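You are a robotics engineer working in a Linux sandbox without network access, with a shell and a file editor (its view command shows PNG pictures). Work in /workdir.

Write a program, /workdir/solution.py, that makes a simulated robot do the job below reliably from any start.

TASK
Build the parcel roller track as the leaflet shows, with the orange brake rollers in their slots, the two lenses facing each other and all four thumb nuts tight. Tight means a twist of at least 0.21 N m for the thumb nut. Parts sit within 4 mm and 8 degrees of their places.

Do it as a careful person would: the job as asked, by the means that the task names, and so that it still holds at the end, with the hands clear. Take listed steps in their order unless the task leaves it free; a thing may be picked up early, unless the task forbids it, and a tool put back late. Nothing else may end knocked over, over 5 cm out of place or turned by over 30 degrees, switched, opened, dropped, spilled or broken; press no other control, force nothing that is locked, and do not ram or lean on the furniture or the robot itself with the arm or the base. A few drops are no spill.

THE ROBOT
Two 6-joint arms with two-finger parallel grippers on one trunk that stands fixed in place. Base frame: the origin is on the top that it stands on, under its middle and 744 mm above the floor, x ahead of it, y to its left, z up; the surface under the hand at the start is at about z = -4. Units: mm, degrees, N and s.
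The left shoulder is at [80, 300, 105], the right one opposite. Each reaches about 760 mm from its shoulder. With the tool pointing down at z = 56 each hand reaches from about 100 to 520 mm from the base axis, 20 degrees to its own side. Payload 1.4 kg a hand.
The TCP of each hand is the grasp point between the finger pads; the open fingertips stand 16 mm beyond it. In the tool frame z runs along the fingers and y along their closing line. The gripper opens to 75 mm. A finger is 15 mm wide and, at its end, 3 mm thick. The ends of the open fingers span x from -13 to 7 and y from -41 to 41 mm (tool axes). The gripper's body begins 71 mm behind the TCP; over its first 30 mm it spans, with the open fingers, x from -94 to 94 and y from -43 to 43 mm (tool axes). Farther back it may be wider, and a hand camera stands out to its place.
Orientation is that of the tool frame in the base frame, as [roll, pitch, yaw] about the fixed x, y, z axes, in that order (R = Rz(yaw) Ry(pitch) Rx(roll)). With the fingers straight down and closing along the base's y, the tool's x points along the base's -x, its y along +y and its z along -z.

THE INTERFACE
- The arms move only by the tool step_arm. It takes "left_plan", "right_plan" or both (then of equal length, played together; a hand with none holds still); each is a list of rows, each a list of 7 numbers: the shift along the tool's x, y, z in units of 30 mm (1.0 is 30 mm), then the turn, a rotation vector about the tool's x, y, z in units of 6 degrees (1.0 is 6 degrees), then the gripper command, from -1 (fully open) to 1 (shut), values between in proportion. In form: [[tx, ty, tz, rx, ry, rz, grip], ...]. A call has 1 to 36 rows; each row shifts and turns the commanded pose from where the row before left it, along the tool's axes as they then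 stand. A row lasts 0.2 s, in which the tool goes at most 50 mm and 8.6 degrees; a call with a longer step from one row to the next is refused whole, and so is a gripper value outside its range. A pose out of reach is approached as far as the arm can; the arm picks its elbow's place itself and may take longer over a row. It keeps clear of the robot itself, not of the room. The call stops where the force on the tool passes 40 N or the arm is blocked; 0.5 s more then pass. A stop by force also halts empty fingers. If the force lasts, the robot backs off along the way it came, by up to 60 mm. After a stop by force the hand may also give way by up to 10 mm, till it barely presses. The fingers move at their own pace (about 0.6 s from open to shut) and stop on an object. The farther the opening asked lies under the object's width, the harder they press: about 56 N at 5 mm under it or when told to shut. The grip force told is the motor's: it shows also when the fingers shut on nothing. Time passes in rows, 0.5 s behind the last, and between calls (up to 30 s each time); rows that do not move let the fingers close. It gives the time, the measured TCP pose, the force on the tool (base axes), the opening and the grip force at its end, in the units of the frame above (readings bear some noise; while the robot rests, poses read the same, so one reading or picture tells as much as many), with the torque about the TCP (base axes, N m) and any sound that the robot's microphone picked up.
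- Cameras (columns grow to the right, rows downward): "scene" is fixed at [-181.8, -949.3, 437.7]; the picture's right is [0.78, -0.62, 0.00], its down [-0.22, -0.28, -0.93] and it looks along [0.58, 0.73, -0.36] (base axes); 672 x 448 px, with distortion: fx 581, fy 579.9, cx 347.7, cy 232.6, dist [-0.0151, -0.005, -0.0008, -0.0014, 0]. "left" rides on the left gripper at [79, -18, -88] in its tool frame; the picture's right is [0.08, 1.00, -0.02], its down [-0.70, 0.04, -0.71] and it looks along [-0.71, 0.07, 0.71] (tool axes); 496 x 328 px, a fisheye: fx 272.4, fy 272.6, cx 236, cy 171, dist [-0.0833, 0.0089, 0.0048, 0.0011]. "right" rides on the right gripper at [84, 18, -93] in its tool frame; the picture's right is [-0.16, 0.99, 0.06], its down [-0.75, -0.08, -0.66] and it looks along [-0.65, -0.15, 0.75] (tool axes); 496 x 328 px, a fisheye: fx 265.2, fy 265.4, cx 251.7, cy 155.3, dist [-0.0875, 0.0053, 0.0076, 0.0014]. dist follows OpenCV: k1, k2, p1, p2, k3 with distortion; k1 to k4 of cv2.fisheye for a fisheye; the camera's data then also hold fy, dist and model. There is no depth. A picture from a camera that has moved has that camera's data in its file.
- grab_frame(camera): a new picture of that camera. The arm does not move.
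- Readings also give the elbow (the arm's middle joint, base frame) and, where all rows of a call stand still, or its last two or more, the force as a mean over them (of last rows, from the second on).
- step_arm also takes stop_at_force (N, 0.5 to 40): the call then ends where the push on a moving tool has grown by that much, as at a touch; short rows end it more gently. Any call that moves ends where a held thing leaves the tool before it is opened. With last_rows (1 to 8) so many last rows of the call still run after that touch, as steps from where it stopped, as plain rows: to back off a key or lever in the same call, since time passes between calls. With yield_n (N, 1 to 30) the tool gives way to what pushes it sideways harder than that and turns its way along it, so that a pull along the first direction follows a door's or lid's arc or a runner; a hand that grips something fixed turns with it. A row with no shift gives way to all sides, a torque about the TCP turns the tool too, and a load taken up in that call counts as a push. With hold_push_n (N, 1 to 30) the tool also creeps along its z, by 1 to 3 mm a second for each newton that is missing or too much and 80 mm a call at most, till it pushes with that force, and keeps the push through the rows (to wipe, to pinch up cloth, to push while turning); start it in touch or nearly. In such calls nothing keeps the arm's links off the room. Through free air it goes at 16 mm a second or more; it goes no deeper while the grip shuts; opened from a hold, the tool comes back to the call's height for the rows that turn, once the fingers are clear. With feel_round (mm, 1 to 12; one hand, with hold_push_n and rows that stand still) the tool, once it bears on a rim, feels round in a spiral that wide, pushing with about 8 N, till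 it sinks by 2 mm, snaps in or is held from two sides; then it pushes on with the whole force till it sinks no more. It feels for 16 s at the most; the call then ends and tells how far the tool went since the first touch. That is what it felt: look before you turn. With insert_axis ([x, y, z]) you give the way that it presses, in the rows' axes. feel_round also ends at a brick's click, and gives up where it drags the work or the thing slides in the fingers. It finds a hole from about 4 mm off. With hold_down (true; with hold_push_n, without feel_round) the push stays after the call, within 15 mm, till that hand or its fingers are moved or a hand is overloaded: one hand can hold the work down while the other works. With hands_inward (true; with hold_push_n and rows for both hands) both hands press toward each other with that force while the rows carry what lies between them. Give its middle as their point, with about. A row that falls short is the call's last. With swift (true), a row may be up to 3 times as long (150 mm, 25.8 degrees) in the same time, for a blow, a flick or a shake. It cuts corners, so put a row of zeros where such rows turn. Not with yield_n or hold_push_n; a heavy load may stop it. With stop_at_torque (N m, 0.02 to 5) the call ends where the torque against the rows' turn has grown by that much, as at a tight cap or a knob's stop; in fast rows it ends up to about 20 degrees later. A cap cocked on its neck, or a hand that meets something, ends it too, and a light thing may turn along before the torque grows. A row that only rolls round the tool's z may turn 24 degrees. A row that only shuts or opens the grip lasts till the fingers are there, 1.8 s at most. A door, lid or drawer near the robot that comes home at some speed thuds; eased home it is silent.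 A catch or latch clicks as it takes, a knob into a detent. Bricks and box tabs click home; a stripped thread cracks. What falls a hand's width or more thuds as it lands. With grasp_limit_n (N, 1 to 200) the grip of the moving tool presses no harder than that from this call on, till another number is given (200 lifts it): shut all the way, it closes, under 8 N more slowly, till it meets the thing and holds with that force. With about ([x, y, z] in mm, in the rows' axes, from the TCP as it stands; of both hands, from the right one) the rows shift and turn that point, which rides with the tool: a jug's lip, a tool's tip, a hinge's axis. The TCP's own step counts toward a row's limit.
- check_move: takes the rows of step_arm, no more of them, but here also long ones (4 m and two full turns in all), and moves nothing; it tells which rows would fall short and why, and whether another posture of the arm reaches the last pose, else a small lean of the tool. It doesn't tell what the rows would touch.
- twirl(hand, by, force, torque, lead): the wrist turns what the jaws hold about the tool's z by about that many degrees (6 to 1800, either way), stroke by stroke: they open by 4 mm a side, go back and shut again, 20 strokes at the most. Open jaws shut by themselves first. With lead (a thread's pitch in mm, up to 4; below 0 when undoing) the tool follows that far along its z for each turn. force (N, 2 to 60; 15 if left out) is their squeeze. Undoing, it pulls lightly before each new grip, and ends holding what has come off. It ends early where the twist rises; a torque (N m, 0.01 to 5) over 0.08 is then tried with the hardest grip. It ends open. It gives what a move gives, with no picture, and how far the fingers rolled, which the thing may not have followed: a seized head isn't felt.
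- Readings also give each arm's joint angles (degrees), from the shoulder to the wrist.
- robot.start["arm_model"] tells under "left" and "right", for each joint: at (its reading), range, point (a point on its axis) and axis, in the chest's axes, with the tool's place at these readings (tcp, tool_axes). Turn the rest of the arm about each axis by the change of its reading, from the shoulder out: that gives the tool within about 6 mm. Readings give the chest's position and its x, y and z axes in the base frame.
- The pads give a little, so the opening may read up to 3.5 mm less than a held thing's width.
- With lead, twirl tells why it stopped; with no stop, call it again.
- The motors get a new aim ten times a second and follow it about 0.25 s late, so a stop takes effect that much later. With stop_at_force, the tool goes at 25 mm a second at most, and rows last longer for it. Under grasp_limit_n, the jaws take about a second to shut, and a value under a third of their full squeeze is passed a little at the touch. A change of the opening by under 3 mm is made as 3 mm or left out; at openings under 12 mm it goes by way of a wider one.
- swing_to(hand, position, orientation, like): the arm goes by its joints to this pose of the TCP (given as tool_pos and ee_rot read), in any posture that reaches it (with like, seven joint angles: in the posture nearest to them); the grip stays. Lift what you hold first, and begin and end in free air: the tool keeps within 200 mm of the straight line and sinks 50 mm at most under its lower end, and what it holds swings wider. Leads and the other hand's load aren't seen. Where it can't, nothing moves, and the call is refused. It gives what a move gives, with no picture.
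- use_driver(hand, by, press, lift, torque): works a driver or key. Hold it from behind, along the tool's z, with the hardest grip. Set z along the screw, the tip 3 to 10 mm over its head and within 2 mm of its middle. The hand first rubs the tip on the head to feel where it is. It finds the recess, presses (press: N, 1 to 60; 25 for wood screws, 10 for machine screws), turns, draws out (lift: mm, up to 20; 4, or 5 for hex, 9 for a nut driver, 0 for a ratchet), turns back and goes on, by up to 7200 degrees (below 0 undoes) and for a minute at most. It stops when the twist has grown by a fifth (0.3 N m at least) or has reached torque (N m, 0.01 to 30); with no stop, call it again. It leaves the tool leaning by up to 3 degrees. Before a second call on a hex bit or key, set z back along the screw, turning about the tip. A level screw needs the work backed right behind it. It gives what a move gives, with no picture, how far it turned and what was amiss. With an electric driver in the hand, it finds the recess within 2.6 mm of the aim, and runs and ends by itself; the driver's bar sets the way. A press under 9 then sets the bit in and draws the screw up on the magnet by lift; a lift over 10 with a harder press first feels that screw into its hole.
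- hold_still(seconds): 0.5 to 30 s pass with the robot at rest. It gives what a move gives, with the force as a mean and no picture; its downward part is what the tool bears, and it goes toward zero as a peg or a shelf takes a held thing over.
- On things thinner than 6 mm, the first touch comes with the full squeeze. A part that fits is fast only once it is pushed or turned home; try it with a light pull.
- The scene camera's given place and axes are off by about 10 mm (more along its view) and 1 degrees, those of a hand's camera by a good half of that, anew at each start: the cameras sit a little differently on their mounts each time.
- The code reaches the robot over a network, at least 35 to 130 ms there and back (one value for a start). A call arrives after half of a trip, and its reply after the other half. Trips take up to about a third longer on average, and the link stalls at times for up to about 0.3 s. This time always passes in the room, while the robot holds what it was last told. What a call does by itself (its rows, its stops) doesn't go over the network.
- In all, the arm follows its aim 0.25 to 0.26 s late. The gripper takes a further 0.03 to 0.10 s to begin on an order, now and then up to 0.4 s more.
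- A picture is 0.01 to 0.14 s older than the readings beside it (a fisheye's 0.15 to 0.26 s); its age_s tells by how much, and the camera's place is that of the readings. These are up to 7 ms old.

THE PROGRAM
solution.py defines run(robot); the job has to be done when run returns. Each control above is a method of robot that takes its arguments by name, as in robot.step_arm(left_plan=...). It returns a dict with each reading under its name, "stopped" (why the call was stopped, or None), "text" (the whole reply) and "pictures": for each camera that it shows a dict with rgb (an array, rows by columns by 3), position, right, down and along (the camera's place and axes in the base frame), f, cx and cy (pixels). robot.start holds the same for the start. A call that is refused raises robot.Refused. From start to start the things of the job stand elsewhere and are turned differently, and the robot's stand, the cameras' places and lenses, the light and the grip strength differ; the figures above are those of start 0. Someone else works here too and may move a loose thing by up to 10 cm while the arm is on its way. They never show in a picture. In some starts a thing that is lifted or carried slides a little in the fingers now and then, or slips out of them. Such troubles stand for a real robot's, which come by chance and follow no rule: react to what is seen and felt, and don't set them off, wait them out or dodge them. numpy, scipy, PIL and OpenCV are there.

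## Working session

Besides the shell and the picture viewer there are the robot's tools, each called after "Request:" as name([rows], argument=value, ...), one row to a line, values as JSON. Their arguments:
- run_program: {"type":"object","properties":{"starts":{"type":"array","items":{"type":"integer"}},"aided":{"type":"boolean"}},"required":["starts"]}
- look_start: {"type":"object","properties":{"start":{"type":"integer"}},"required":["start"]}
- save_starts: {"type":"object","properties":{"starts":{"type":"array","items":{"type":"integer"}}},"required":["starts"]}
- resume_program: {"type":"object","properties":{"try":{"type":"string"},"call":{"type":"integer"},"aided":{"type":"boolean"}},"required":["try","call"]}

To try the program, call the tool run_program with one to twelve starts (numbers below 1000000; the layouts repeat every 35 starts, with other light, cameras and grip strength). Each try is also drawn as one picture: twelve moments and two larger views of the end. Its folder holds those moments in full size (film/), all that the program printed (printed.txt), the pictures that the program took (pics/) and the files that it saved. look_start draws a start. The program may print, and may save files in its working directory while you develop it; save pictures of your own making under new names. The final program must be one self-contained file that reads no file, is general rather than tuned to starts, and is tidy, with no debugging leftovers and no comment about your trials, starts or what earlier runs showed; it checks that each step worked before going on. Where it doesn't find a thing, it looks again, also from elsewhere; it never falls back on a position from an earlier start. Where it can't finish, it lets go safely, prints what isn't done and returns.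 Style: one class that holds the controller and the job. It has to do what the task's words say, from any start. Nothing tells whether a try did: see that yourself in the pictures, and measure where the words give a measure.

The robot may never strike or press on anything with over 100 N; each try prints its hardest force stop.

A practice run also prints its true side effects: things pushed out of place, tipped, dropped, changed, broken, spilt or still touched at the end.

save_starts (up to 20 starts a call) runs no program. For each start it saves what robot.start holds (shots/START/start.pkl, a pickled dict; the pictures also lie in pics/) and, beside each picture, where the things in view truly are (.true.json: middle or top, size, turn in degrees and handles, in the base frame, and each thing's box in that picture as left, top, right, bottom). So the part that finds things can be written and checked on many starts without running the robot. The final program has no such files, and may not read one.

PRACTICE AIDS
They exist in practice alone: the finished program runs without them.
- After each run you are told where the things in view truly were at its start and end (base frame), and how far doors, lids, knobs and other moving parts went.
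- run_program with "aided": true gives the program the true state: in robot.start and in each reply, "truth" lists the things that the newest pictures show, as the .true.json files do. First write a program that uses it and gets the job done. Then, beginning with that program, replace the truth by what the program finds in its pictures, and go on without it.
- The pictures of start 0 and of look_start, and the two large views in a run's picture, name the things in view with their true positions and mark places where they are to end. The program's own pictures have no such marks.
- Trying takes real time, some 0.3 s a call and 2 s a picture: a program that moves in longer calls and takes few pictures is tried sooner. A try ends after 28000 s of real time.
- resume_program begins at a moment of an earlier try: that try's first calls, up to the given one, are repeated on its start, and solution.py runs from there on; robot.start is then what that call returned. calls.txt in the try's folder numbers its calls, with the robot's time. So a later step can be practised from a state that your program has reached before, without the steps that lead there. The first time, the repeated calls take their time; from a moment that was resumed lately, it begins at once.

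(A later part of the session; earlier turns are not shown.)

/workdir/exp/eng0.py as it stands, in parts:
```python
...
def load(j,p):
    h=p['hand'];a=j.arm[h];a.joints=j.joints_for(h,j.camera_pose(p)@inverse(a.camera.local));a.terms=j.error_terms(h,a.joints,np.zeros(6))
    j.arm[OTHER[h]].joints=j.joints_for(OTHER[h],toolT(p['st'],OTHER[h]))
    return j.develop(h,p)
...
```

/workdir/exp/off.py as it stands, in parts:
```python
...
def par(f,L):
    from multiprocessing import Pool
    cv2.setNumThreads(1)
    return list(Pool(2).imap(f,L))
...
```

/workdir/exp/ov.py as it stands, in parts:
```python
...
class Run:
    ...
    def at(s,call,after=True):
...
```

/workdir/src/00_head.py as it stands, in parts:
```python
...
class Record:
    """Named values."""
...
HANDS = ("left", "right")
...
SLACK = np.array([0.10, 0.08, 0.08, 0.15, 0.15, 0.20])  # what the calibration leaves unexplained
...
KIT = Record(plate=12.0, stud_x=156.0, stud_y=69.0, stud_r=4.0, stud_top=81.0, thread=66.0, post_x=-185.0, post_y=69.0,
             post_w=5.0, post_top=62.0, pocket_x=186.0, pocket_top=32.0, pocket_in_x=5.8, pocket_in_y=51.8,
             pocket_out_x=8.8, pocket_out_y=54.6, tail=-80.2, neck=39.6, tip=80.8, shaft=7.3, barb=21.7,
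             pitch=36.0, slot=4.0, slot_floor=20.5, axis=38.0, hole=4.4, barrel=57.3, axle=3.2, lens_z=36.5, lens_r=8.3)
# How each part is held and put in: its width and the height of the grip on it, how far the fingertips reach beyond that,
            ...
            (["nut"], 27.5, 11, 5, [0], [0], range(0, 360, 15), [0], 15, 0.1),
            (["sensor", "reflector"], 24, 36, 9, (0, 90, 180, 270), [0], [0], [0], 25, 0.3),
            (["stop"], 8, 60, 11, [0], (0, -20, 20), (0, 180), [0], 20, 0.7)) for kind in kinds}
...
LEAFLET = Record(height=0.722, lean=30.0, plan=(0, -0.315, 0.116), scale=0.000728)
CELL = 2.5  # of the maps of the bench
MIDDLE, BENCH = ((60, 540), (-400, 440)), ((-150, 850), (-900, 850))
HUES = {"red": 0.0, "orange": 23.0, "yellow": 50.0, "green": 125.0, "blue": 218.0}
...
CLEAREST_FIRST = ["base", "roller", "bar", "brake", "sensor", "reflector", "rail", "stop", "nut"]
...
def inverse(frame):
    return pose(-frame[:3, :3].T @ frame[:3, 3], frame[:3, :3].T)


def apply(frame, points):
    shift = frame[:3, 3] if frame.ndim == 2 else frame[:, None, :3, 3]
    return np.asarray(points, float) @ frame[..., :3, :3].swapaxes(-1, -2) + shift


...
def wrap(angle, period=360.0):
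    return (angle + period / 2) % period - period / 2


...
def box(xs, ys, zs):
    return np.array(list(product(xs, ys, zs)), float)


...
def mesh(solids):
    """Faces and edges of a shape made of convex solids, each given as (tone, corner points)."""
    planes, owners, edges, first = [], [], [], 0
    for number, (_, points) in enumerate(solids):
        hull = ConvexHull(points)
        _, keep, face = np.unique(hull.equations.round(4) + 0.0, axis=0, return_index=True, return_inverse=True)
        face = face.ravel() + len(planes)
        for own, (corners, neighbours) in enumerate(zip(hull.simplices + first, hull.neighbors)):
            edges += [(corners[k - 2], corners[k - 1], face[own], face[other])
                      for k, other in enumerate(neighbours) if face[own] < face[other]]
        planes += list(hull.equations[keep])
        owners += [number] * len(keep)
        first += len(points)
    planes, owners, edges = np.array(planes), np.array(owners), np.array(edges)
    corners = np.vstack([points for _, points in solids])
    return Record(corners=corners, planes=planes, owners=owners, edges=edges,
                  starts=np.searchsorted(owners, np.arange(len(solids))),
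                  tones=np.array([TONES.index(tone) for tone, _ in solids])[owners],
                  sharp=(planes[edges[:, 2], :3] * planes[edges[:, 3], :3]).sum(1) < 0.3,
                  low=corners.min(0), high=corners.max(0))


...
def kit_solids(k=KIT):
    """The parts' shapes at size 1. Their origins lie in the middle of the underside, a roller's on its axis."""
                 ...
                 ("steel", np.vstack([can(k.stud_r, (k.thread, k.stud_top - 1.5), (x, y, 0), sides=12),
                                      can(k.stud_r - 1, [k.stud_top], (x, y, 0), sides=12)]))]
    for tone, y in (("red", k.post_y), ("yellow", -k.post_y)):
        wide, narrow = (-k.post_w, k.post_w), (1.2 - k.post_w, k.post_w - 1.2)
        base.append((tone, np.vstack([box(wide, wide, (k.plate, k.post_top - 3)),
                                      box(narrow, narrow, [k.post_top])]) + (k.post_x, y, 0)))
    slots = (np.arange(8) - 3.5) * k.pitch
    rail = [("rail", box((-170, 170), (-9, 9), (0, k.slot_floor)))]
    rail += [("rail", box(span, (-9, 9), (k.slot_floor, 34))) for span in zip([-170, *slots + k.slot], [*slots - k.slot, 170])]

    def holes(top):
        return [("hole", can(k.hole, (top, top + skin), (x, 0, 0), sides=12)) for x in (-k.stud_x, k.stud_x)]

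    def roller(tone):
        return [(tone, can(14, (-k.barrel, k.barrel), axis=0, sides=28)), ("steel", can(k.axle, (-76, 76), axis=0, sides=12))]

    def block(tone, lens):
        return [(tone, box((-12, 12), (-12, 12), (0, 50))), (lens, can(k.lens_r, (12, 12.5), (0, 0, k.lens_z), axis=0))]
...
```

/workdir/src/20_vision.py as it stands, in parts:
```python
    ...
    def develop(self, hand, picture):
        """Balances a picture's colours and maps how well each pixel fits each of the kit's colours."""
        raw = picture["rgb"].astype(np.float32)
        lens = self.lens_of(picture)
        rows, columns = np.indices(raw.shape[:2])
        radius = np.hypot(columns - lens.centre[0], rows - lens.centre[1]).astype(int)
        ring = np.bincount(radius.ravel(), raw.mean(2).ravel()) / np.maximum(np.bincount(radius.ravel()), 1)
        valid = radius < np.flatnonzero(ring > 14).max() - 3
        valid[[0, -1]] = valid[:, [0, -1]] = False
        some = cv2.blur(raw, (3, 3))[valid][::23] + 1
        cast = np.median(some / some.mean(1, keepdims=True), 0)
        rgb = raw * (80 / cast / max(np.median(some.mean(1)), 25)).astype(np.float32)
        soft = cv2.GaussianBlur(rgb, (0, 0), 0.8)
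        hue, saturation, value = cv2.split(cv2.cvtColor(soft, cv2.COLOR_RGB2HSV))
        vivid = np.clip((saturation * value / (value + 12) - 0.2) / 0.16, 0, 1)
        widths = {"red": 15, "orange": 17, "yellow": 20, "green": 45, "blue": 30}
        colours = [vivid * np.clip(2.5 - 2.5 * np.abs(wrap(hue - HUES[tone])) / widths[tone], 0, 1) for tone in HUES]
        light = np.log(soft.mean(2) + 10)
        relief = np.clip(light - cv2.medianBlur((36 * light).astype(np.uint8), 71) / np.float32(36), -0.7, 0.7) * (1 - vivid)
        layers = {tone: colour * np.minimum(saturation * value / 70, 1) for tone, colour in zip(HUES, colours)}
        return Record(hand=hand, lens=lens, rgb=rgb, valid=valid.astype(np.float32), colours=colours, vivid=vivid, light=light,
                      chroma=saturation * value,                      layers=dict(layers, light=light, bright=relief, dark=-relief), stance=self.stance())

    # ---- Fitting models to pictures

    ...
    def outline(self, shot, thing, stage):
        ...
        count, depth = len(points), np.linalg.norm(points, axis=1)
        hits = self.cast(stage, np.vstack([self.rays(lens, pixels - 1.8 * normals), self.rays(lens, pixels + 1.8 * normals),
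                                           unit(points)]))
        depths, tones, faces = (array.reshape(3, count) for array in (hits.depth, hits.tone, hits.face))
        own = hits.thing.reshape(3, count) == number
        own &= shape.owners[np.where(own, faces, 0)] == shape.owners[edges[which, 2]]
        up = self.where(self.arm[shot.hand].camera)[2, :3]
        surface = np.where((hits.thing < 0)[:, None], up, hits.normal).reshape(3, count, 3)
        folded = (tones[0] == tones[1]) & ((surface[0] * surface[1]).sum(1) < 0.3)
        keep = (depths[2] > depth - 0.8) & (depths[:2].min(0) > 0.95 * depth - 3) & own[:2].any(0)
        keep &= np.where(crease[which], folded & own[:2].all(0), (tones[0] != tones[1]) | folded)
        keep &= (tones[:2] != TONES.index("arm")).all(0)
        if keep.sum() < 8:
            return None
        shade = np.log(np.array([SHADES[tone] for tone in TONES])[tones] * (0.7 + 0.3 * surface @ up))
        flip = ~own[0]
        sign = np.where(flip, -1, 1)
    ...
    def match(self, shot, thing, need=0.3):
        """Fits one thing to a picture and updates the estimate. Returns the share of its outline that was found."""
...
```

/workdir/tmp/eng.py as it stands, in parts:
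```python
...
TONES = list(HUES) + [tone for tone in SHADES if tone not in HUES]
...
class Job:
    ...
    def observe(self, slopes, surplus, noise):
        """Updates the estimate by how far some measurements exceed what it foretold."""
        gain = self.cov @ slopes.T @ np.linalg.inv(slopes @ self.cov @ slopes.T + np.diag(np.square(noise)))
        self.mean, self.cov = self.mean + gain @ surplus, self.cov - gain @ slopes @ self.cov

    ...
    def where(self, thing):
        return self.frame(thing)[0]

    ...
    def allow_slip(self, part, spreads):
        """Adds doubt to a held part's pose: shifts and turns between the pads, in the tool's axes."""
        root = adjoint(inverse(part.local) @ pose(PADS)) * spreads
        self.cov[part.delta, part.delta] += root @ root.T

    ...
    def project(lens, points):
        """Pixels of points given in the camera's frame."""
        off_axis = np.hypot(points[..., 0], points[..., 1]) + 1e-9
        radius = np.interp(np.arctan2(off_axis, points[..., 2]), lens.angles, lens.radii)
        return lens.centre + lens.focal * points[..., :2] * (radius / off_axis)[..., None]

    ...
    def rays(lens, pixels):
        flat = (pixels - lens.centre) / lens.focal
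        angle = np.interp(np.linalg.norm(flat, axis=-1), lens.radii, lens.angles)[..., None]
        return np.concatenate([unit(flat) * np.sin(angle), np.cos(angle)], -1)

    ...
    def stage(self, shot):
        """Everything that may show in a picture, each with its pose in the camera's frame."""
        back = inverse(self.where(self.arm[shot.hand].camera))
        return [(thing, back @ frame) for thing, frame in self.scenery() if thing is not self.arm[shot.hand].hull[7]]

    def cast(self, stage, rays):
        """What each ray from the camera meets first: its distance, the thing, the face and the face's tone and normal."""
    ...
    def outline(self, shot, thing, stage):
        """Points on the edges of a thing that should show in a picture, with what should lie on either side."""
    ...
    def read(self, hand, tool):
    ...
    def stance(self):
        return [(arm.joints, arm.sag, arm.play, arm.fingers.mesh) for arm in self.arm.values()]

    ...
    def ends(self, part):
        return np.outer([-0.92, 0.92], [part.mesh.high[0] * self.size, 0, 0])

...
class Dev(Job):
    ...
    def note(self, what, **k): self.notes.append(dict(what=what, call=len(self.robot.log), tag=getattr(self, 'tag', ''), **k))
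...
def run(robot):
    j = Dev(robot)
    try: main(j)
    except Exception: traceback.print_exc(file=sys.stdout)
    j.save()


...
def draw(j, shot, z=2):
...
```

View /workdir/tmp/a.png

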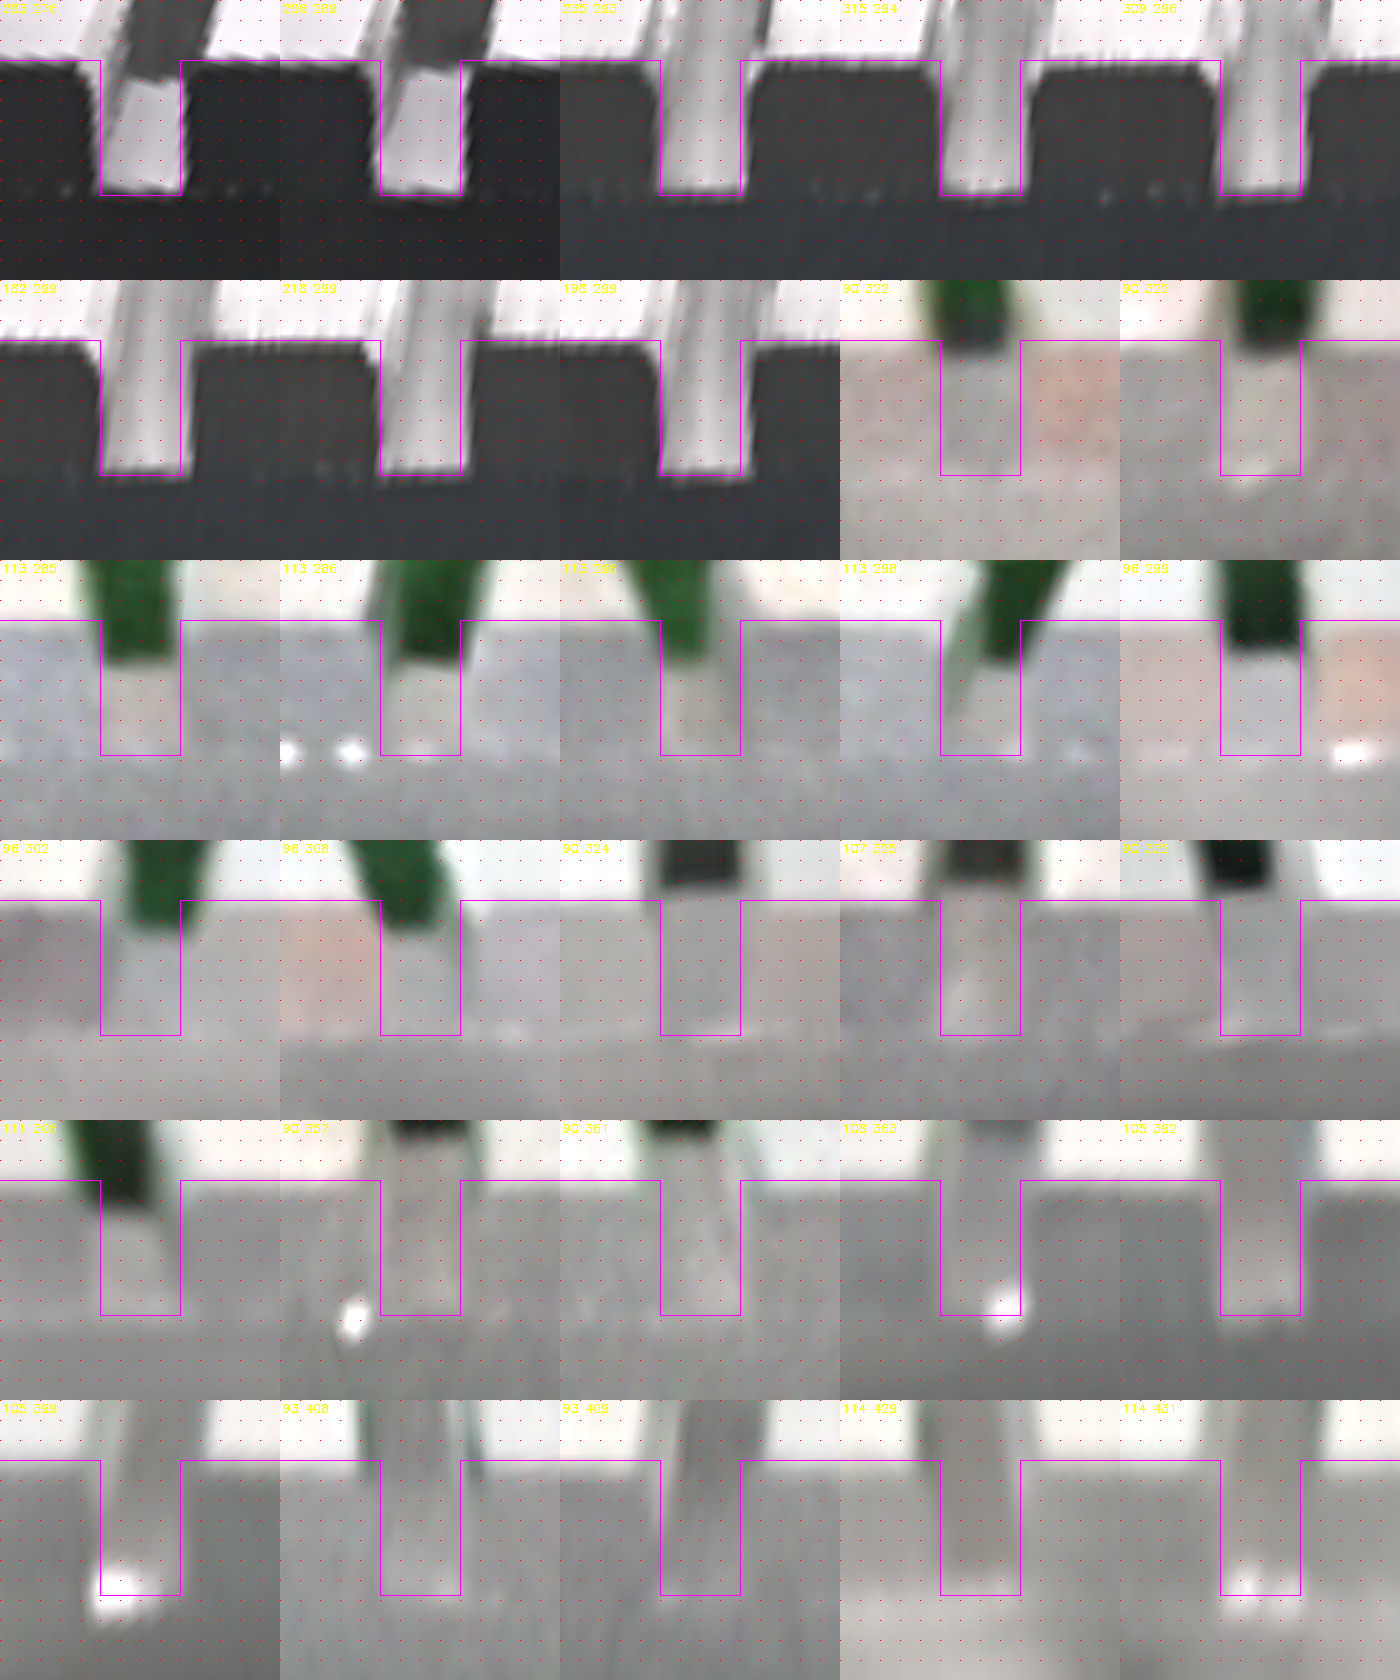

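```bash
cd /workdir; cp -r src tmp/src_v1; python3 - <<'E'
import re
s=open('src/00_head.py').read()
s=s.replace('''    rail += [("rail", box(span, (-9, 9), (k.slot_floor, 34))) for span in zip([-170, *slots + k.slot], [*slots - k.slot, 170])]
''','''    for span in np.column_stack([[-170, *slots + k.slot], [*slots - k.slot, 170]]):
        crown = span + k.chamfer * np.array([1, -1]) * (np.abs(span) < 170)
        rail.append(("rail", np.vstack([box(span, (-9, 9), (k.slot_floor, 34 - k.chamfer)), box(crown, (-9, 9), [34])])))
''')
s=s.replace("slot=4.0, slot_floor=20.5,","slot=4.0, slot_floor=21.0, chamfer=2.0,")
s=s.replace(".sum(1) < 0.3,\n",".sum(1) < CREASE,\n")
s=s.replace("CELL = 2.5","CREASE = 0.75  # the cosine under which two faces meet in an edge that shows\nCELL = 2.5")
s=s.replace('''[0], [0], [0], 25, 0.3)''','''[0], [0], [0], 22, 0.3)''')
open('src/00_head.py','w').write(s)
s=open('src/20_vision.py').read()
s=s.replace(".sum(1) < 0.3)",".sum(1) < CREASE)")
open('src/20_vision.py','w').write(s)
E
cat > exp/u2.py <<'E'
exec(open('exp/ov.py').read())
import copy
CASES={'022_start1':(1.025,[139,185,201,238,312]),'022_start4':(1.0625,[149,182]),'022_start16':(1.05,[152,165,191,285])}
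def do(run):
    R=Run(run);j=R.j;size,calls=CASES[run];cov0=j.cov.copy();out=[]
    for ch,sl in VAR:
        k=copy.copy(KIT);k.chamfer=ch;k.slot=sl;j.meshes['rail']=mesh(kit_solids(k)['rail']);row=[]
        for c in calls:
            sh=R.at(c);n=len(j.mean);j.cov=np.eye(n)*1e-6;j.cov[:len(cov0),:len(cov0)]=cov0
            j.observe(np.eye(1,n),np.array([size-j.size]),[1e-4])
            p=[p for p in j.parts if p.parent==sh.hand][0];j.cov[p.delta]=0;j.cov[:,p.delta]=0;j.allow_slip(p,[3,.6,3,1,3,1])
            j.cov[j.arm[sh.hand].slack,j.arm[sh.hand].slack]+=np.diag(SLACK**2)*4
            a=j.match(sh,j.base);b=j.match(sh,p)
            E=apply(inverse(j.where(j.base))@j.where(p),j.ends(p));eye=(inverse(j.where(j.base))@j.where(j.arm[sh.hand].camera))[:3,3]
            E=E[np.argsort(-E[:,0]*np.sign(eye[0]))]
            row.append([E[:,0].mean()*np.sign(eye[0]),*(np.abs(E[:,1])-69*size),*(E[:,2]-12*size),b])
        out.append(row)
    return np.array(out)
VAR=[(0.01,4),(1.5,4),(2,4),(1.5,4.3),(2,4.3),(2,3.7),(2.5,4)]
A=np.concatenate(par(do,list(CASES)),1)
for v,a in zip(VAR,A): print(v,'mean',a.mean(0),'sd',a.std(0))
print(A[0]);print(A[2])
E
OMP_NUM_THREADS=1 python3 exp/u2.py
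```

```text
(0.01, 4) mean [ 1.65  0.71  0.39  2.65 -3.63  0.67] sd [1.09 1.29 0.98 1.24 2.14 0.08]
(1.5, 4) mean [1.36 0.76 0.62 1.32 1.6  0.59] sd [1.08 0.83 0.87 1.1  1.25 0.08]
(2, 4) mean [0.2  0.53 0.65 1.62 0.56 0.63] sd [1.05 1.14 0.5  1.12 1.29 0.1 ]
(1.5, 4.3) mean [0.9  0.76 0.67 0.98 1.37 0.59] sd [1.22 0.92 0.91 2.03 1.36 0.08]
(2, 4.3) mean [0.56 0.78 0.5  1.68 1.27 0.69] sd [1.44 0.9  0.67 1.9  1.51 0.09]
(2, 3.7) mean [0.74 0.41 0.59 2.75 0.25 0.59] sd [1.38 1.32 0.62 1.9  1.74 0.08]
(2.5, 4) mean [0.15 0.49 0.54 1.34 1.03 0.72] sd [0.91 0.89 0.66 0.63 1.54 0.05]
[[ 1.12  1.66 -1.42  2.33 -5.72  0.64]
 [ 2.36 -0.22  1.18  2.69 -3.9   0.75]
 [ 1.71 -0.5   1.3   3.24 -0.93  0.75]
 [ 2.37 -0.85  1.37  2.51 -4.08  0.73]
 [ 1.02 -1.08  0.94  3.3  -1.15  0.72]
 [-0.72  1.29  0.48 -0.92 -0.21  0.68]
 [ 2.59  0.08  0.84  2.29 -7.2   0.46]
 [ 2.77  2.28 -0.22  4.14 -4.35  0.59]
 [ 1.15  2.78 -0.8   3.42 -5.33  0.65]
 [ 0.6   2.07 -0.85  2.9  -5.01  0.68]
 [ 3.13  0.34  1.44  3.27 -2.01  0.69]]
[[-0.09  0.97  0.18  1.   -1.16  0.65]
 [ 0.91 -0.02  0.28  2.1  -0.86  0.74]
 [ 0.07 -0.1   0.22  2.1   2.44  0.74]
 [ 1.   -0.5   0.55  1.75 -0.74  0.74]
 [-1.07 -0.49  0.09  1.62  2.23  0.74]
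 [-0.9   0.6   0.17  1.02  2.33  0.66]
 [-1.71 -1.23  0.83 -1.23  0.07  0.45]
 [ 1.33  1.67  1.32  1.97  0.32  0.57]
 [ 0.76  2.92  0.84  3.22 -0.55  0.57]
 [ 0.06  1.61  1.05  1.32  0.8   0.57]
 [ 1.89  0.43  1.62  2.93  1.33  0.51]]
```

```bash
cd /workdir; sed -i -e "s/^VAR=.*/VAR=[(c,s) for c in (2.2,2.5,2.8,3.1) for s in (3.7,4,4.3,4.6)]/" -e '/^print(A\[0\])/d' exp/u2.py; OMP_NUM_THREADS=1 python3 exp/u2.py
```

```text
(2.2, 3.7) mean [0.54 0.77 0.39 2.53 0.57 0.63] sd [1.1  1.31 0.59 1.42 1.59 0.09]
(2.2, 4) mean [0.38 0.77 0.39 1.85 0.87 0.67] sd [1.32 1.13 0.63 1.56 1.55 0.08]
(2.2, 4.3) mean [0.35 0.71 0.54 1.46 1.16 0.72] sd [1.22 0.84 0.7  1.57 1.49 0.09]
(2.2, 4.6) mean [0.53 0.6  0.66 1.16 1.34 0.66] sd [1.07 0.77 0.79 0.97 1.21 0.09]
(2.5, 3.7) mean [0.29 0.61 0.55 2.07 0.86 0.66] sd [0.89 1.05 0.63 0.92 1.48 0.06]
(2.5, 4) mean [0.38 0.67 0.49 1.8  1.05 0.71] sd [1.27 1.06 0.71 1.49 1.56 0.06]
(2.5, 4.3) mean [0.38 0.58 0.51 1.26 1.26 0.69] sd [1.23 0.97 0.79 1.34 1.63 0.09]
(2.5, 4.6) mean [0.82 0.79 0.45 1.36 1.38 0.64] sd [1.01 0.9  0.87 1.19 1.51 0.09]
(2.8, 3.7) mean [0.26 0.55 0.5  1.77 1.29 0.68] sd [0.93 0.95 0.66 0.71 1.6  0.05]
(2.8, 4) mean [0.19 0.45 0.57 1.66 1.07 0.68] sd [1.26 0.97 0.69 1.25 1.47 0.05]
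(2.8, 4.3) mean [0.51 0.59 0.5  1.41 1.6  0.65] sd [1.31 0.99 0.91 1.37 1.71 0.05]
(2.8, 4.6) mean [1.25 0.68 0.42 2.32 1.2  0.59] sd [1.14 1.13 0.7  1.26 1.82 0.07]
(3.1, 3.7) mean [0.36 0.58 0.5  2.35 1.2  0.63] sd [1.22 1.1  0.67 1.24 1.51 0.05]
(3.1, 4) mean [0.54 0.5  0.55 2.16 1.73 0.61] sd [1.3  1.22 0.95 1.3  1.78 0.07]
(3.1, 4.3) mean [0.7  0.39 0.64 2.12 1.83 0.59] sd [1.12 1.1  0.83 1.34 1.48 0.06]
(3.1, 4.6) mean [1.17 0.61 0.39 2.44 1.74 0.57] sd [1.24 1.17 0.99 1.76 2.58 0.05]
```

```bash
cd /workdir; sed -n 1,194p src/40_survey.py
```

```text
    # ---- Finding things

    @contextmanager
    def recalled(self, shot):
        """Thinks the arms back to where they stood for a picture."""
        now = self.stance()
        self.take_stance(shot.stance)
        yield
        self.take_stance(now)

    def stance(self):
        return [(arm.joints, arm.sag, arm.play, arm.fingers.mesh) for arm in self.arm.values()]

    def take_stance(self, stance):
        for arm, state in zip(self.arm.values(), stance):
            arm.joints, arm.sag, arm.play, arm.fingers.mesh = state
            self.loosen(arm.slack, SLACK, keep=0.0)

    def prepare(self, shots):
        """Notes where the pictures were taken from and which of their pixels the robot and the leaflets leave free."""
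        for shot in shots:
            with self.recalled(shot):
                shot.camera = self.where(self.arm[shot.hand].camera)
                blinds = [(thing, frame) for thing, frame in self.stage(shot) if thing.kind == "arm"]
            pixels = np.moveaxis(np.indices(shot.valid.shape)[::-1, 2::4, 2::4], 0, -1)
            hidden = self.cast(blinds, self.rays(shot.lens, pixels).reshape(-1, 3)).thing.reshape(pixels.shape[:2]) >= 0
            hidden = cv2.dilate(hidden.astype(np.float32), np.ones((3, 3)))
            shot.free = shot.valid * (1 - cv2.resize(hidden, shot.valid.shape[::-1]))

    def gather(self, shots, layer, *grids):
        """A layer of the pictures at a grid of points over the bench: the least of several grids, near views counting most."""
        total, weights = 0.0, 0.02
        for shot in shots:
            seen = [cv2.transform(grid, (inverse(shot.camera) @ pose([0, 0, self.bench]))[:3]) for grid in grids]
            pixels = [self.project(shot.lens, points) for points in seen]
            free, value = (np.min([self.sample(image, at) for at in pixels], 0) for image in (shot.free, shot.layers[layer]))
            weight = free * (400 ** 2 / np.maximum(np.square(seen[0]).sum(-1), 250 ** 2)) ** 3
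            total, weights = total + weight * value, weights + weight
        return (total / weights).astype(np.float32)

    @staticmethod
    def grid(area, level=0.0):
        xs, ys = (np.arange(low, high + CELL / 2, CELL) for low, high in area)
        return np.dstack(np.broadcast_arrays(xs[:, None], ys, level))

    def candidates(self, shots, kind, area, count):
        """The places where a part's cross section best fits the bench as seen from above, each as (fit, pose)."""
        sign, shape = SIGNS[kind], self.meshes[kind]
        seen = self.gather(shots, sign.layer, *(self.grid(area, level * self.size) for level in sign.levels))
        reach = CELL * int((sign.reach * self.size + 16) / CELL)
        window = self.grid([(-reach, reach)] * 2) / self.size + (0, 0, sign.levels[-1] - sign.lift)
        section = cv2.GaussianBlur((distance_to(shape, window) < 0).astype(np.float32), (0, 0), 0.7)
        yaws, fits = np.arange(0, sign.period, 360 / sign.reach), []
        for yaw in yaws:
            inside = cv2.warpAffine(section, cv2.getRotationMatrix2D([reach / CELL] * 2, yaw, 1), section.shape)
            near = cv2.dilate(inside, cv2.getStructuringElement(cv2.MORPH_ELLIPSE, (9, 9)))
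            near /= near.sum()
            inside -= (inside * near).sum()
            spread = cv2.filter2D(seen ** 2, -1, near) - cv2.filter2D(seen, -1, near) ** 2
            fits.append(cv2.filter2D(seen, -1, inside * near) / np.sqrt((spread + sign.faint ** 2) * (inside ** 2 * near).sum()))
        best, which, places, found = np.max(fits, 0), np.argmax(fits, 0), self.grid(area, sign.lift * self.size), []
        if kind == "stop":
            best *= np.minimum(0.6 + 5 * cv2.blur(self.gather(shots, "orange", places), (17, 17)), 1)
        for part in self.parts:
            if part.parent is None:
                best[self.covers(part.mesh, self.where(part), self.size, places, 4)] = 0
        for _ in range(count):
            cell = np.unravel_index(best.argmax(), best.shape)
            found.append((best[cell], pose(places[cell], rot([0, 0, yaws[which[cell]]]))))
            best[self.covers(shape, found[-1][1], self.size * np.array([1.8, 1]), places, 16)] = 0
        return found

    @staticmethod
    def covers(shape, frame, scale, points, margin):
        """Which points lie over or under a shape's bounding box."""
        local = apply(inverse(frame), points)[..., :2]
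        return ((local > shape.low[:2] * scale - margin) & (local < shape.high[:2] * scale + margin)).all(-1)

    def review(self, shots, thing, most=4):
        """Fits a thing to the stored pictures that show it best. Returns the mean share of its outline that was found."""
        points = apply(self.where(thing), self.scale_of(thing) * lattice(thing.mesh.low, thing.mesh.high, 60))

        def worth(shot):
            seen = apply(inverse(shot.camera), points)
            return (self.sample(shot.free, self.project(shot.lens, seen)[None]) / np.linalg.norm(seen, axis=1)).sum()

        shares = []
        for shot in sorted(shots, key=worth, reverse=True)[:most]:
            with self.recalled(shot):
                shares.append(self.match(shot, thing))
        shares = [share for share in shares if share is not None]
        return sum(shares) / (len(shares) + 0.2)

    def find_base(self, shots):
        """Finds the base plate by its arrow, then the kit's size and both arms' calibration from its outline."""
        self.prepare(shots)
        for shot in shots:
            shot.fit, shot.arrow = self.candidates([shot], "base", MIDDLE, 1)[0]
        best = [max((shot for shot in shots if shot.hand == hand), key=lambda shot: shot.fit) for hand in HANDS]
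        if min(shot.fit for shot in best) < 0.55:
            raise Trouble("the base plate isn't seen")
        self.base = self.new_thing("base", None, best[0].arrow, [50, 50, 0, 0, 0, 10])
        self.parts.append(self.base)
        for shot in shots:
            if shot in best or shot.fit > 0.8:
                with self.recalled(shot):
                    for end in ([-70, 0, KIT.plate], [70, 0, KIT.plate]):
                        self.sight(shot, self.base, end, apply(inverse(shot.camera) @ pose([0, 0, self.bench]) @ shot.arrow, end))
        start, trials = (self.mean, self.cov), []
        for size in (0.93, 0.965, 1.0, 1.035, 1.07):
            self.mean, self.cov = start
            self.observe(np.eye(1, len(self.mean)), [size - self.size], [0.012])
            share = sum(self.review([shot for shot in shots if shot.hand == hand], self.base) for hand in HANDS)
            trials.append((share, self.mean, self.cov))
        self.say("sizes", np.array([(trial[0], trial[1][0]) for trial in trials]).ravel())  # DEV
        _, self.mean, self.cov = max(trials, key=lambda trial: trial[0])

    def sight(self, shot, thing, point, ray):
        """Notes that a point of a thing lies on a ray of the camera."""
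        seen = apply(inverse(self.where(self.arm[shot.hand].camera)) @ self.where(thing), point)
        across = np.linalg.svd([ray])[2][1:]
        self.observe(across @ adjoint(pose(-seen))[:3] @ self.seen_slopes(shot, thing)[:6], -across @ seen, [4, 4])

    def new_part(self, kind, local):
        return self.new_thing(kind, None, local, self.lying(kind))

    @staticmethod
    def lying(kind, spread=5.0):
        """The doubt in the pose of a part that lies on the bench or in its rack."""
        sign = SIGNS[kind]
        return [spread, spread, 0.5 * (sign.lift > 0), 0, 0, min(np.degrees(spread / sign.reach), sign.period / 8)]

    def find(self, shots, kind, area, count):
        """Adds the parts of a kind that the pictures show in an area, up to a given number, and returns them."""
        self.prepare(shots)
        known, trials, found = (self.mean, self.cov, self.parts), [], []
        for fit, local in self.candidates(shots, kind, area, count + 6):
            if fit > 0.3:
                self.parts = self.parts + [self.new_part(kind, local)]
                trials.append((fit * self.review(shots, self.parts[-1]), local))
                trials[-1] += (fit, )  # DEV
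                self.mean, self.cov, self.parts = known
        self.trials = trials  # DEV
        for score, local, *_ in sorted(trials, key=lambda trial: -trial[0])[:count]:
            if score > 0.12:
                found.append(self.new_part(kind, local))
                self.parts.append(found[-1])
                self.review(shots, found[-1], most=7)
        return found

    def find_leaflet(self, shots, near):
        """Finds a leaning sheet by its light rim, near a pose. Returns its pose scaled by its width, or None."""
        run, ones = np.linspace(0.04, 0.96, 12), np.ones(12)
        rim = np.column_stack([np.zeros(48), np.r_[run, run, ones, 0 * ones] - 0.5, np.r_[0 * ones, ones, run, run] * LEAFLET.height])
        outward = np.repeat([[0, 0, -1], [0, 0, 1], [0, 1, 0], [0, -1, 0]], 12, 0)

        def sheet(x, y, yaw, width):
            return pose([x, y, 2], width * rot([0, 0, yaw]) @ rot([0, LEAFLET.lean, 0]))

        guess, spread = [*near[:2, 3], yaw_of(near), 415], np.array([40, 55, 4, 15])
        for gap in np.geomspace(0.04, 0.005, 10):
            trials = guess + spread * self.random.normal(size=(500, 4))
            sheets = np.array([sheet(*trial) for trial in trials])
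            inner, outer = (self.gather(shots, "bright", apply(sheets, rim + side * gap * outward)) for side in (-1, 1))
            contrasts = np.clip(inner - outer, -0.3, 0.5).mean(1)
            best = trials[np.argsort(-contrasts)[:30]]
            guess, spread = best.mean(0), 1.2 * best.std(0)
        self.say("leaflet", guess, contrasts.max())  # DEV
        if contrasts.max() < 0.08:
            return None
        corners = apply(sheet(*guess), box([0], (-0.5, 0.5), (0, LEAFLET.height)))
        self.furnish(np.vstack([corners, corners * (1, 1, 0)]))
        return sheet(*guess)

    def furnish(self, corners, tone="arm"):
        self.furniture.append(Record(kind=tone, parent=None, mesh=mesh([(tone, corners)])))

    def find_leaflets(self, shots):
        """Maps the robot's mast, the leaflet beyond the base plate and any that stands next to it. Returns the first."""
        self.furniture = []
        self.furnish(np.vstack([can(60, (0, 120), sides=8), box((-250, -30), (-30, 30), [500])]))
        self.prepare(shots)
        sheet = self.find_leaflet(shots, self.where(self.base) @ pose([0, 260, 0], rot([0, 0, 90])))
        if sheet is None:
            raise Trouble("the leaflet isn't seen")
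        self.find_leaflet(shots, pose(-800 * unit(sheet[:3, 1])) @ sheet)
        return sheet

    def find_racks(self, shots, sheet):
        """Maps the racks under the kit's parts. Any other wood is a rack of other work, whose parts may stand tall."""
        self.prepare(shots)
        places = self.grid(BENCH, 15.0)
        wood = cv2.blur(self.gather(shots, "orange", places), (3, 3)) > 0.09
```

```bash
cd /workdir; sed -i 's/slot=4.0, slot_floor=21.0, chamfer=2.0,/slot=4.15, slot_floor=21.0, chamfer=2.4,/' src/00_head.py; cat > exp/u3.py <<'E'
# shares at the right place and at a displaced place
exec(open('exp/ov.py').read())
def do(run):
    R=Run(run);j=R.j;out=[];rg=np.random.default_rng(0)
    for n in R.snaps[26::4]:
        if 'after' not in n or (run.endswith('16') and n['call']>400): continue
        sh=R.at(n['call']);m=j.mean.copy();N=len(m);eye=j.where(j.arm[sh.hand].camera)[:3,3]
        for p in j.parts:
            d=np.linalg.norm(j.where(p)[:3,3]-eye)
            if d>230 and p.kind!='base' or d>350:continue
            row=[]
            for off in (0,1):
                j.mean=m.copy();j.cov=np.eye(N)*1e-8;j.cov[p.delta,p.delta]=np.diag(np.square([1,1,.7,.3,.3,.3]))
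                if off:
                    if p.parent is not None:row.append(np.nan);continue
                    a=rg.uniform(.5,2.6)*rg.choice([-1,1]);j.mean[p.delta][:2]+=rg.uniform(15,25)*np.array([np.cos(a),np.sin(a)]);j.cov[p.delta,p.delta]=np.diag(np.square([3,3,.7,.3,.3,1]))
                s=j.match(sh,p,need=0);row.append(np.nan if s is None else s)
            out.append((p.kind,p.parent in HANDS,*row,run,n['call']))
    return out
A=sum(par(do,sys.argv[1:]),[])
for k in CLEAREST_FIRST:
    for h in (False,True):
        a=np.array([r[2:4] for r in A if r[0]==k and r[1]==h])
        if len(a): print(k,'held' if h else '',len(a),np.nanpercentile(a[:,0],[0,5,20,50]),'' if np.isnan(a[:,1]).all() else np.nanpercentile(a[:,1],[50,90,100]),min((r[2],r[4][-4:],r[5]) for r in A if r[0]==k and r[1]==h and r[2]==r[2])[1:])
E
OMP_NUM_THREADS=1 python3 exp/u3.py 022_start1 022_start4 022_start16
python3 - <<'E'
s=open('src/20_vision.py').read()
a=s.index("        vivid = np.clip((sat");b=s.index("    # ---- Fitting")
s=s[:a]+'''        chroma = saturation * value
        purity = chroma / (value + 12)
        vivid, tinted = np.clip((purity - 0.2) / 0.16, 0, 1), np.clip((purity - 0.08) / 0.1, 0, 1)
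        widths = {"red": 15, "orange": 17, "yellow": 20, "green": 55, "blue": 30}
        hues = [np.clip(2.5 - 2.5 * np.abs(wrap(hue - HUES[tone])) / widths[tone], 0, 1) for tone in HUES]
        light = np.log(soft.mean(2) + 10)
        relief = np.clip(light - cv2.medianBlur((36 * light).astype(np.uint8), 71) / np.float32(36), -0.7, 0.7) * (1 - vivid)
        layers = {tone: vivid * fit * np.minimum(chroma / 70, 1) for tone, fit in zip(HUES, hues)}
        return Record(hand=hand, lens=lens, rgb=rgb, valid=valid.astype(np.float32), vivid=vivid, light=light, chroma=chroma,
                      colours=[fit * (0.7 * tinted + 0.3 * vivid) for fit in hues],
                      layers=dict(layers, bright=relief, dark=-relief), stance=self.stance())

'''+s[b:]
open('src/20_vision.py','w').write(s)
E
grep -n '"light"' src/*.py; OMP_NUM_THREADS=1 python3 exp/u3.py 022_start1 022_start4 022_start16
```

```text
base  141 [0.26 0.41 0.53 0.64] [0.41 0.7  0.96] ('art4', 797)
roller  317 [0.   0.35 0.6  0.75] [0.59 0.83 0.91] ('art1', 763)
roller held 13 [0.6  0.6  0.61 0.62]  ('art1', 467)
bar  44 [0.26 0.27 0.49 0.66] [0.27 0.74 0.97] ('art4', 524)
bar held 10 [0.36 0.42 0.51 0.57]  ('art4', 614)
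brake  68 [0.51 0.55 0.83 0.9 ] [0.26 0.86 0.95] ('art4', 994)
brake held 10 [0.63 0.69 0.8  0.85]  ('art4', 411)
sensor  10 [0.77 0.78 0.79 0.83] [0.07 0.07 0.07] ('art1', 120)
sensor held 1 [0.74 0.74 0.74 0.74]  ('art1', 1390)
reflector  15 [0.72 0.73 0.74 0.8 ] [0.74 0.74 0.74] ('art1', 1329)
reflector held 28 [0.44 0.45 0.52 0.57]  ('art4', 1215)
rail  77 [0.06 0.49 0.69 0.77] [0.23 0.38 0.39] ('art1', 147)
rail held 34 [0.56 0.58 0.6  0.63]  ('art4', 164)
stop  3 [0.79 0.8  0.83 0.89] [0.69 0.87 0.91] ('art1', 1439)
stop held 1 [0.73 0.73 0.73 0.73]  ('art1', 1422)
nut  118 [0.36 0.55 0.72 0.79] [0.49 0.8  0.81] ('art1', 1422)
nut held 13 [0.57 0.62 0.7  0.8 ]  ('art4', 887)
base  141 [0.26 0.42 0.53 0.65] [0.41 0.7  0.97] ('art4', 797)
roller  317 [0.08 0.43 0.63 0.82] [0.62 0.85 0.91] ('art1', 763)
roller held 13 [0.63 0.64 0.66 0.69]  ('art4', 261)
bar  44 [0.45 0.5  0.61 0.83] [0.49 0.85 0.97] ('art4', 524)
bar held 10 [0.63 0.64 0.68 0.79]  ('art4', 460)
brake  68 [0.51 0.55 0.83 0.92] [0.3  0.9  0.92] ('art4', 994)
brake held 10 [0.63 0.67 0.8  0.85]  ('art4', 411)
sensor  10 [0.79 0.79 0.81 0.83] [0.09 0.09 0.09] ('art1', 120)
sensor held 1 [0.76 0.76 0.76 0.76]  ('art1', 1390)
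reflector  15 [0.75 0.75 0.77 0.83] [0.76 0.78 0.78] ('art1', 1329)
reflector held 28 [0.44 0.45 0.52 0.56]  ('art4', 1215)
rail  77 [0.06 0.49 0.69 0.77] [0.23 0.38 0.39] ('art1', 147)
rail held 34 [0.56 0.58 0.6  0.63]  ('art4', 164)
stop  3 [0.79 0.8  0.83 0.89] [0.69 0.87 0.91] ('art1', 1439)
stop held 1 [0.73 0.73 0.73 0.73]  ('art1', 1422)
nut  118 [0.36 0.55 0.72 0.79] [0.49 0.8  0.81] ('art1', 1422)
nut held 13 [0.57 0.62 0.7  0.8 ]  ('art4', 887)
```

```bash
cd /workdir; rm tmp/a.png; OMP_NUM_THREADS=1 python3 exp/ov.py 022_start1 3 1.1 760 763 783;  python3 - <<'E'
import pickle,numpy as np
np.set_printoptions(precision=2,suppress=True,linewidth=200)
r=pickle.load(open('runs/022_start1/rec.pkl','rb'))
for i in list(range(759,765))+list(range(779,783)):
    n,k,rep=r['log'][i]
    if 'right_tool_pos' in rep: print(i+1,rep['right_tool_pos'],rep['right_ee_rot'],rep['right_ft_force'],rep['right_torque'])
r=pickle.load(open('runs/022_start4/rec.pkl','rb'))
for n in r['notes']:
    if n['what']=='follow' and 1036<n['call']<1046: print(n['call'],n['way']*n['travel'],n['err'])
E
```

```text
761 [126.9, -9.7, 71.4] [-179.5, 2.4, -90.6] [0.2, 3.4, 5.8] [-0.43, -0.02, 0.04]
762 [126.8, -10.2, 71.7] [-179.5, 2.3, -90.5] [-0.2, 1.8, 0.0] [-0.13, -0.03, 0.01]
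764 [126.9, -10.1, 71.9] [-179.6, 2.2, -90.5] [-0.3, -0.9, -1.2] [-0.06, 0.01, -0.02]
781 [125.5, -8.0, 68.0] [-179.4, 2.4, -90.7] [-0.8, -0.1, -0.6] [0.02, 0.03, -0.01]
782 [125.8, -8.2, 68.3] [-179.4, 2.4, -90.7] [-0.3, -1.6, -1.5] [-0.02, -0.02, -0.05]
1038 [  0.29  -5.18  23.95 -16.51   0.12  -0.2 ] [ 0.07  0.5  -0.4  -0.91 -0.16  0.21]
1040 [ 0.    0.    0.   -1.44  0.    0.  ] [ 0.01 -0.   -0.43 -0.25 -0.    0.01]
1041 [ 0.    0.    0.   -0.69  0.    0.  ] [ 0.01 -0.01 -0.02 -0.25 -0.01  0.02]
1042 [-0.03  0.89  2.4  -2.96 -0.11  0.26] [ 0.01 -0.41 -0.2  -0.45 -0.02 -0.08]
1043 [ 0.    0.   -0.87  0.    0.    0.  ] [ 0.04 -0.01  1.08 -0.03 -0.03 -0.02]
1044 [ 0.    0.    1.04  0.   -0.16  0.  ] [-0.06 -0.07 -0.36 -0.01  0.23  0.  ]
1045 [ 0.   -0.32  0.   -0.2   0.41  0.  ] [-0.01 -0.32 -0.23 -0.2   0.24 -0.  ]
```

View /workdir/tmp/a.png

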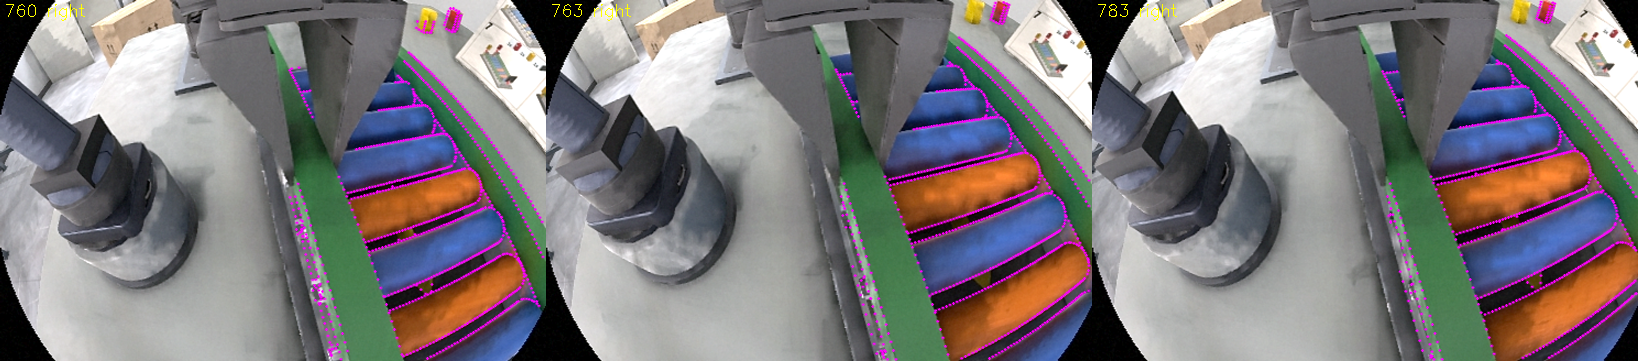

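```bash
cd /workdir; cat > exp/u4.py <<'E'
exec(open('exp/ov.py').read())
R=Run('022_start1');j=R.j;sh=R.at(763);st=j.stage(sh)
for p,s in zip(j.parts,R.note['shares']):
    l=j.outline(sh,p,st);print(p.kind,p.parent if p.parent in HANDS else '',None if l is None else len(l.pixels),s and round(s,2),end='; ')
cv2.imwrite('tmp/a.png',draw(j,sh,2.4)[::-1,::-1])
E
OMP_NUM_THREADS=1 python3 exp/u4.py
```

```text
base  None 0.54; rail  19 0.64; bar  139 0.94; bar right 87 0.59; roller  42 0.0; roller  95 0.39; roller  32 0.73; roller  121 0.35; roller  None None; roller  16 0.67; brake  118 0.94; brake  122 0.88; sensor  None None; reflector  26 None; stop  None None; nut  None None; nut  None None; nut  None None; nut  None None; rail  None None; 
```

View /workdir/tmp/a.png

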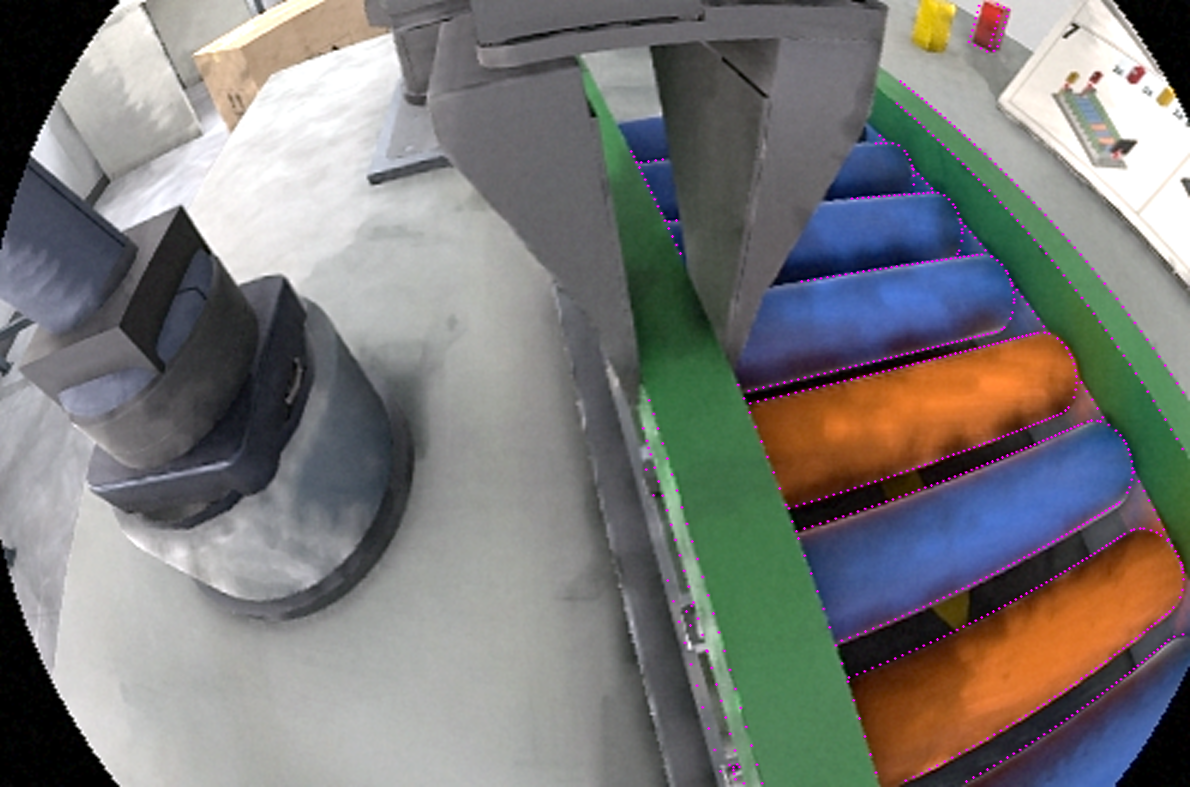

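```bash
cd /workdir; cat > exp/u4.py <<'E'
exec(open('exp/ov.py').read())
R=Run('022_start1');j=R.j;sh=R.at(763);st=j.stage(sh)
F=st[0][1];P=apply(F,j.size*np.array([[x,-90,12] for x in range(-40,120,20)]));px=j.project(sh.lens,P);print(px.T)
for d in (-1.8,0,1.8):
    h=j.cast(st,j.rays(sh.lens,px+[d,0]));print(h.thing,[TONES[t] for t in h.tone],h.depth-np.linalg.norm(P,axis=1))
print([(i,t.kind) for i,(t,_) in enumerate(st)][18:])
E
OMP_NUM_THREADS=1 python3 exp/u4.py
```

```text
[[255.38 250.57 245.05 238.82 231.94 224.55 216.85 209.09]
 [173.09 152.29 128.92 103.1   75.23  46.03  16.39 -12.84]]
[0 0 0 0 0 0 0 0] ['plate', 'plate', 'plate', 'plate', 'plate', 'plate', 'plate', 'plate'] [-0.19 -0.14 -0.1  -0.06 -0.03  0.01  0.05  0.09]
[0 0 0 0 0 0 0 0] ['plate', 'plate', 'plate', 'plate', 'plate', 'plate', 'plate', 'plate'] [0. 0. 0. 0. 0. 0. 0. 0.]
[-1 -1 -1 -1 -1 -1 -1 -1] ['bench', 'bench', 'bench', 'bench', 'bench', 'bench', 'bench', 'bench'] [inf inf inf inf inf inf inf inf]
[(18, 'nut'), (19, 'rail'), (20, 'arm'), (21, 'arm'), (22, 'arm'), (23, 'wood'), (24, 'wood'), (25, 'wood'), (26, 'wood'), (27, 'wood'), (28, 'wood'), (29, 'wood'), (30, 'wood'), (31, 'wood'), (32, 'wood'), (33, 'arm'), (34, 'arm'), (35, 'arm'), (36, 'arm'), (37, 'arm'), (38, 'arm'), (39, 'arm'), (40, 'arm'), (41, 'arm'), (42, 'arm'), (43, 'arm'), (44, 'arm'), (45, 'arm')]
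```

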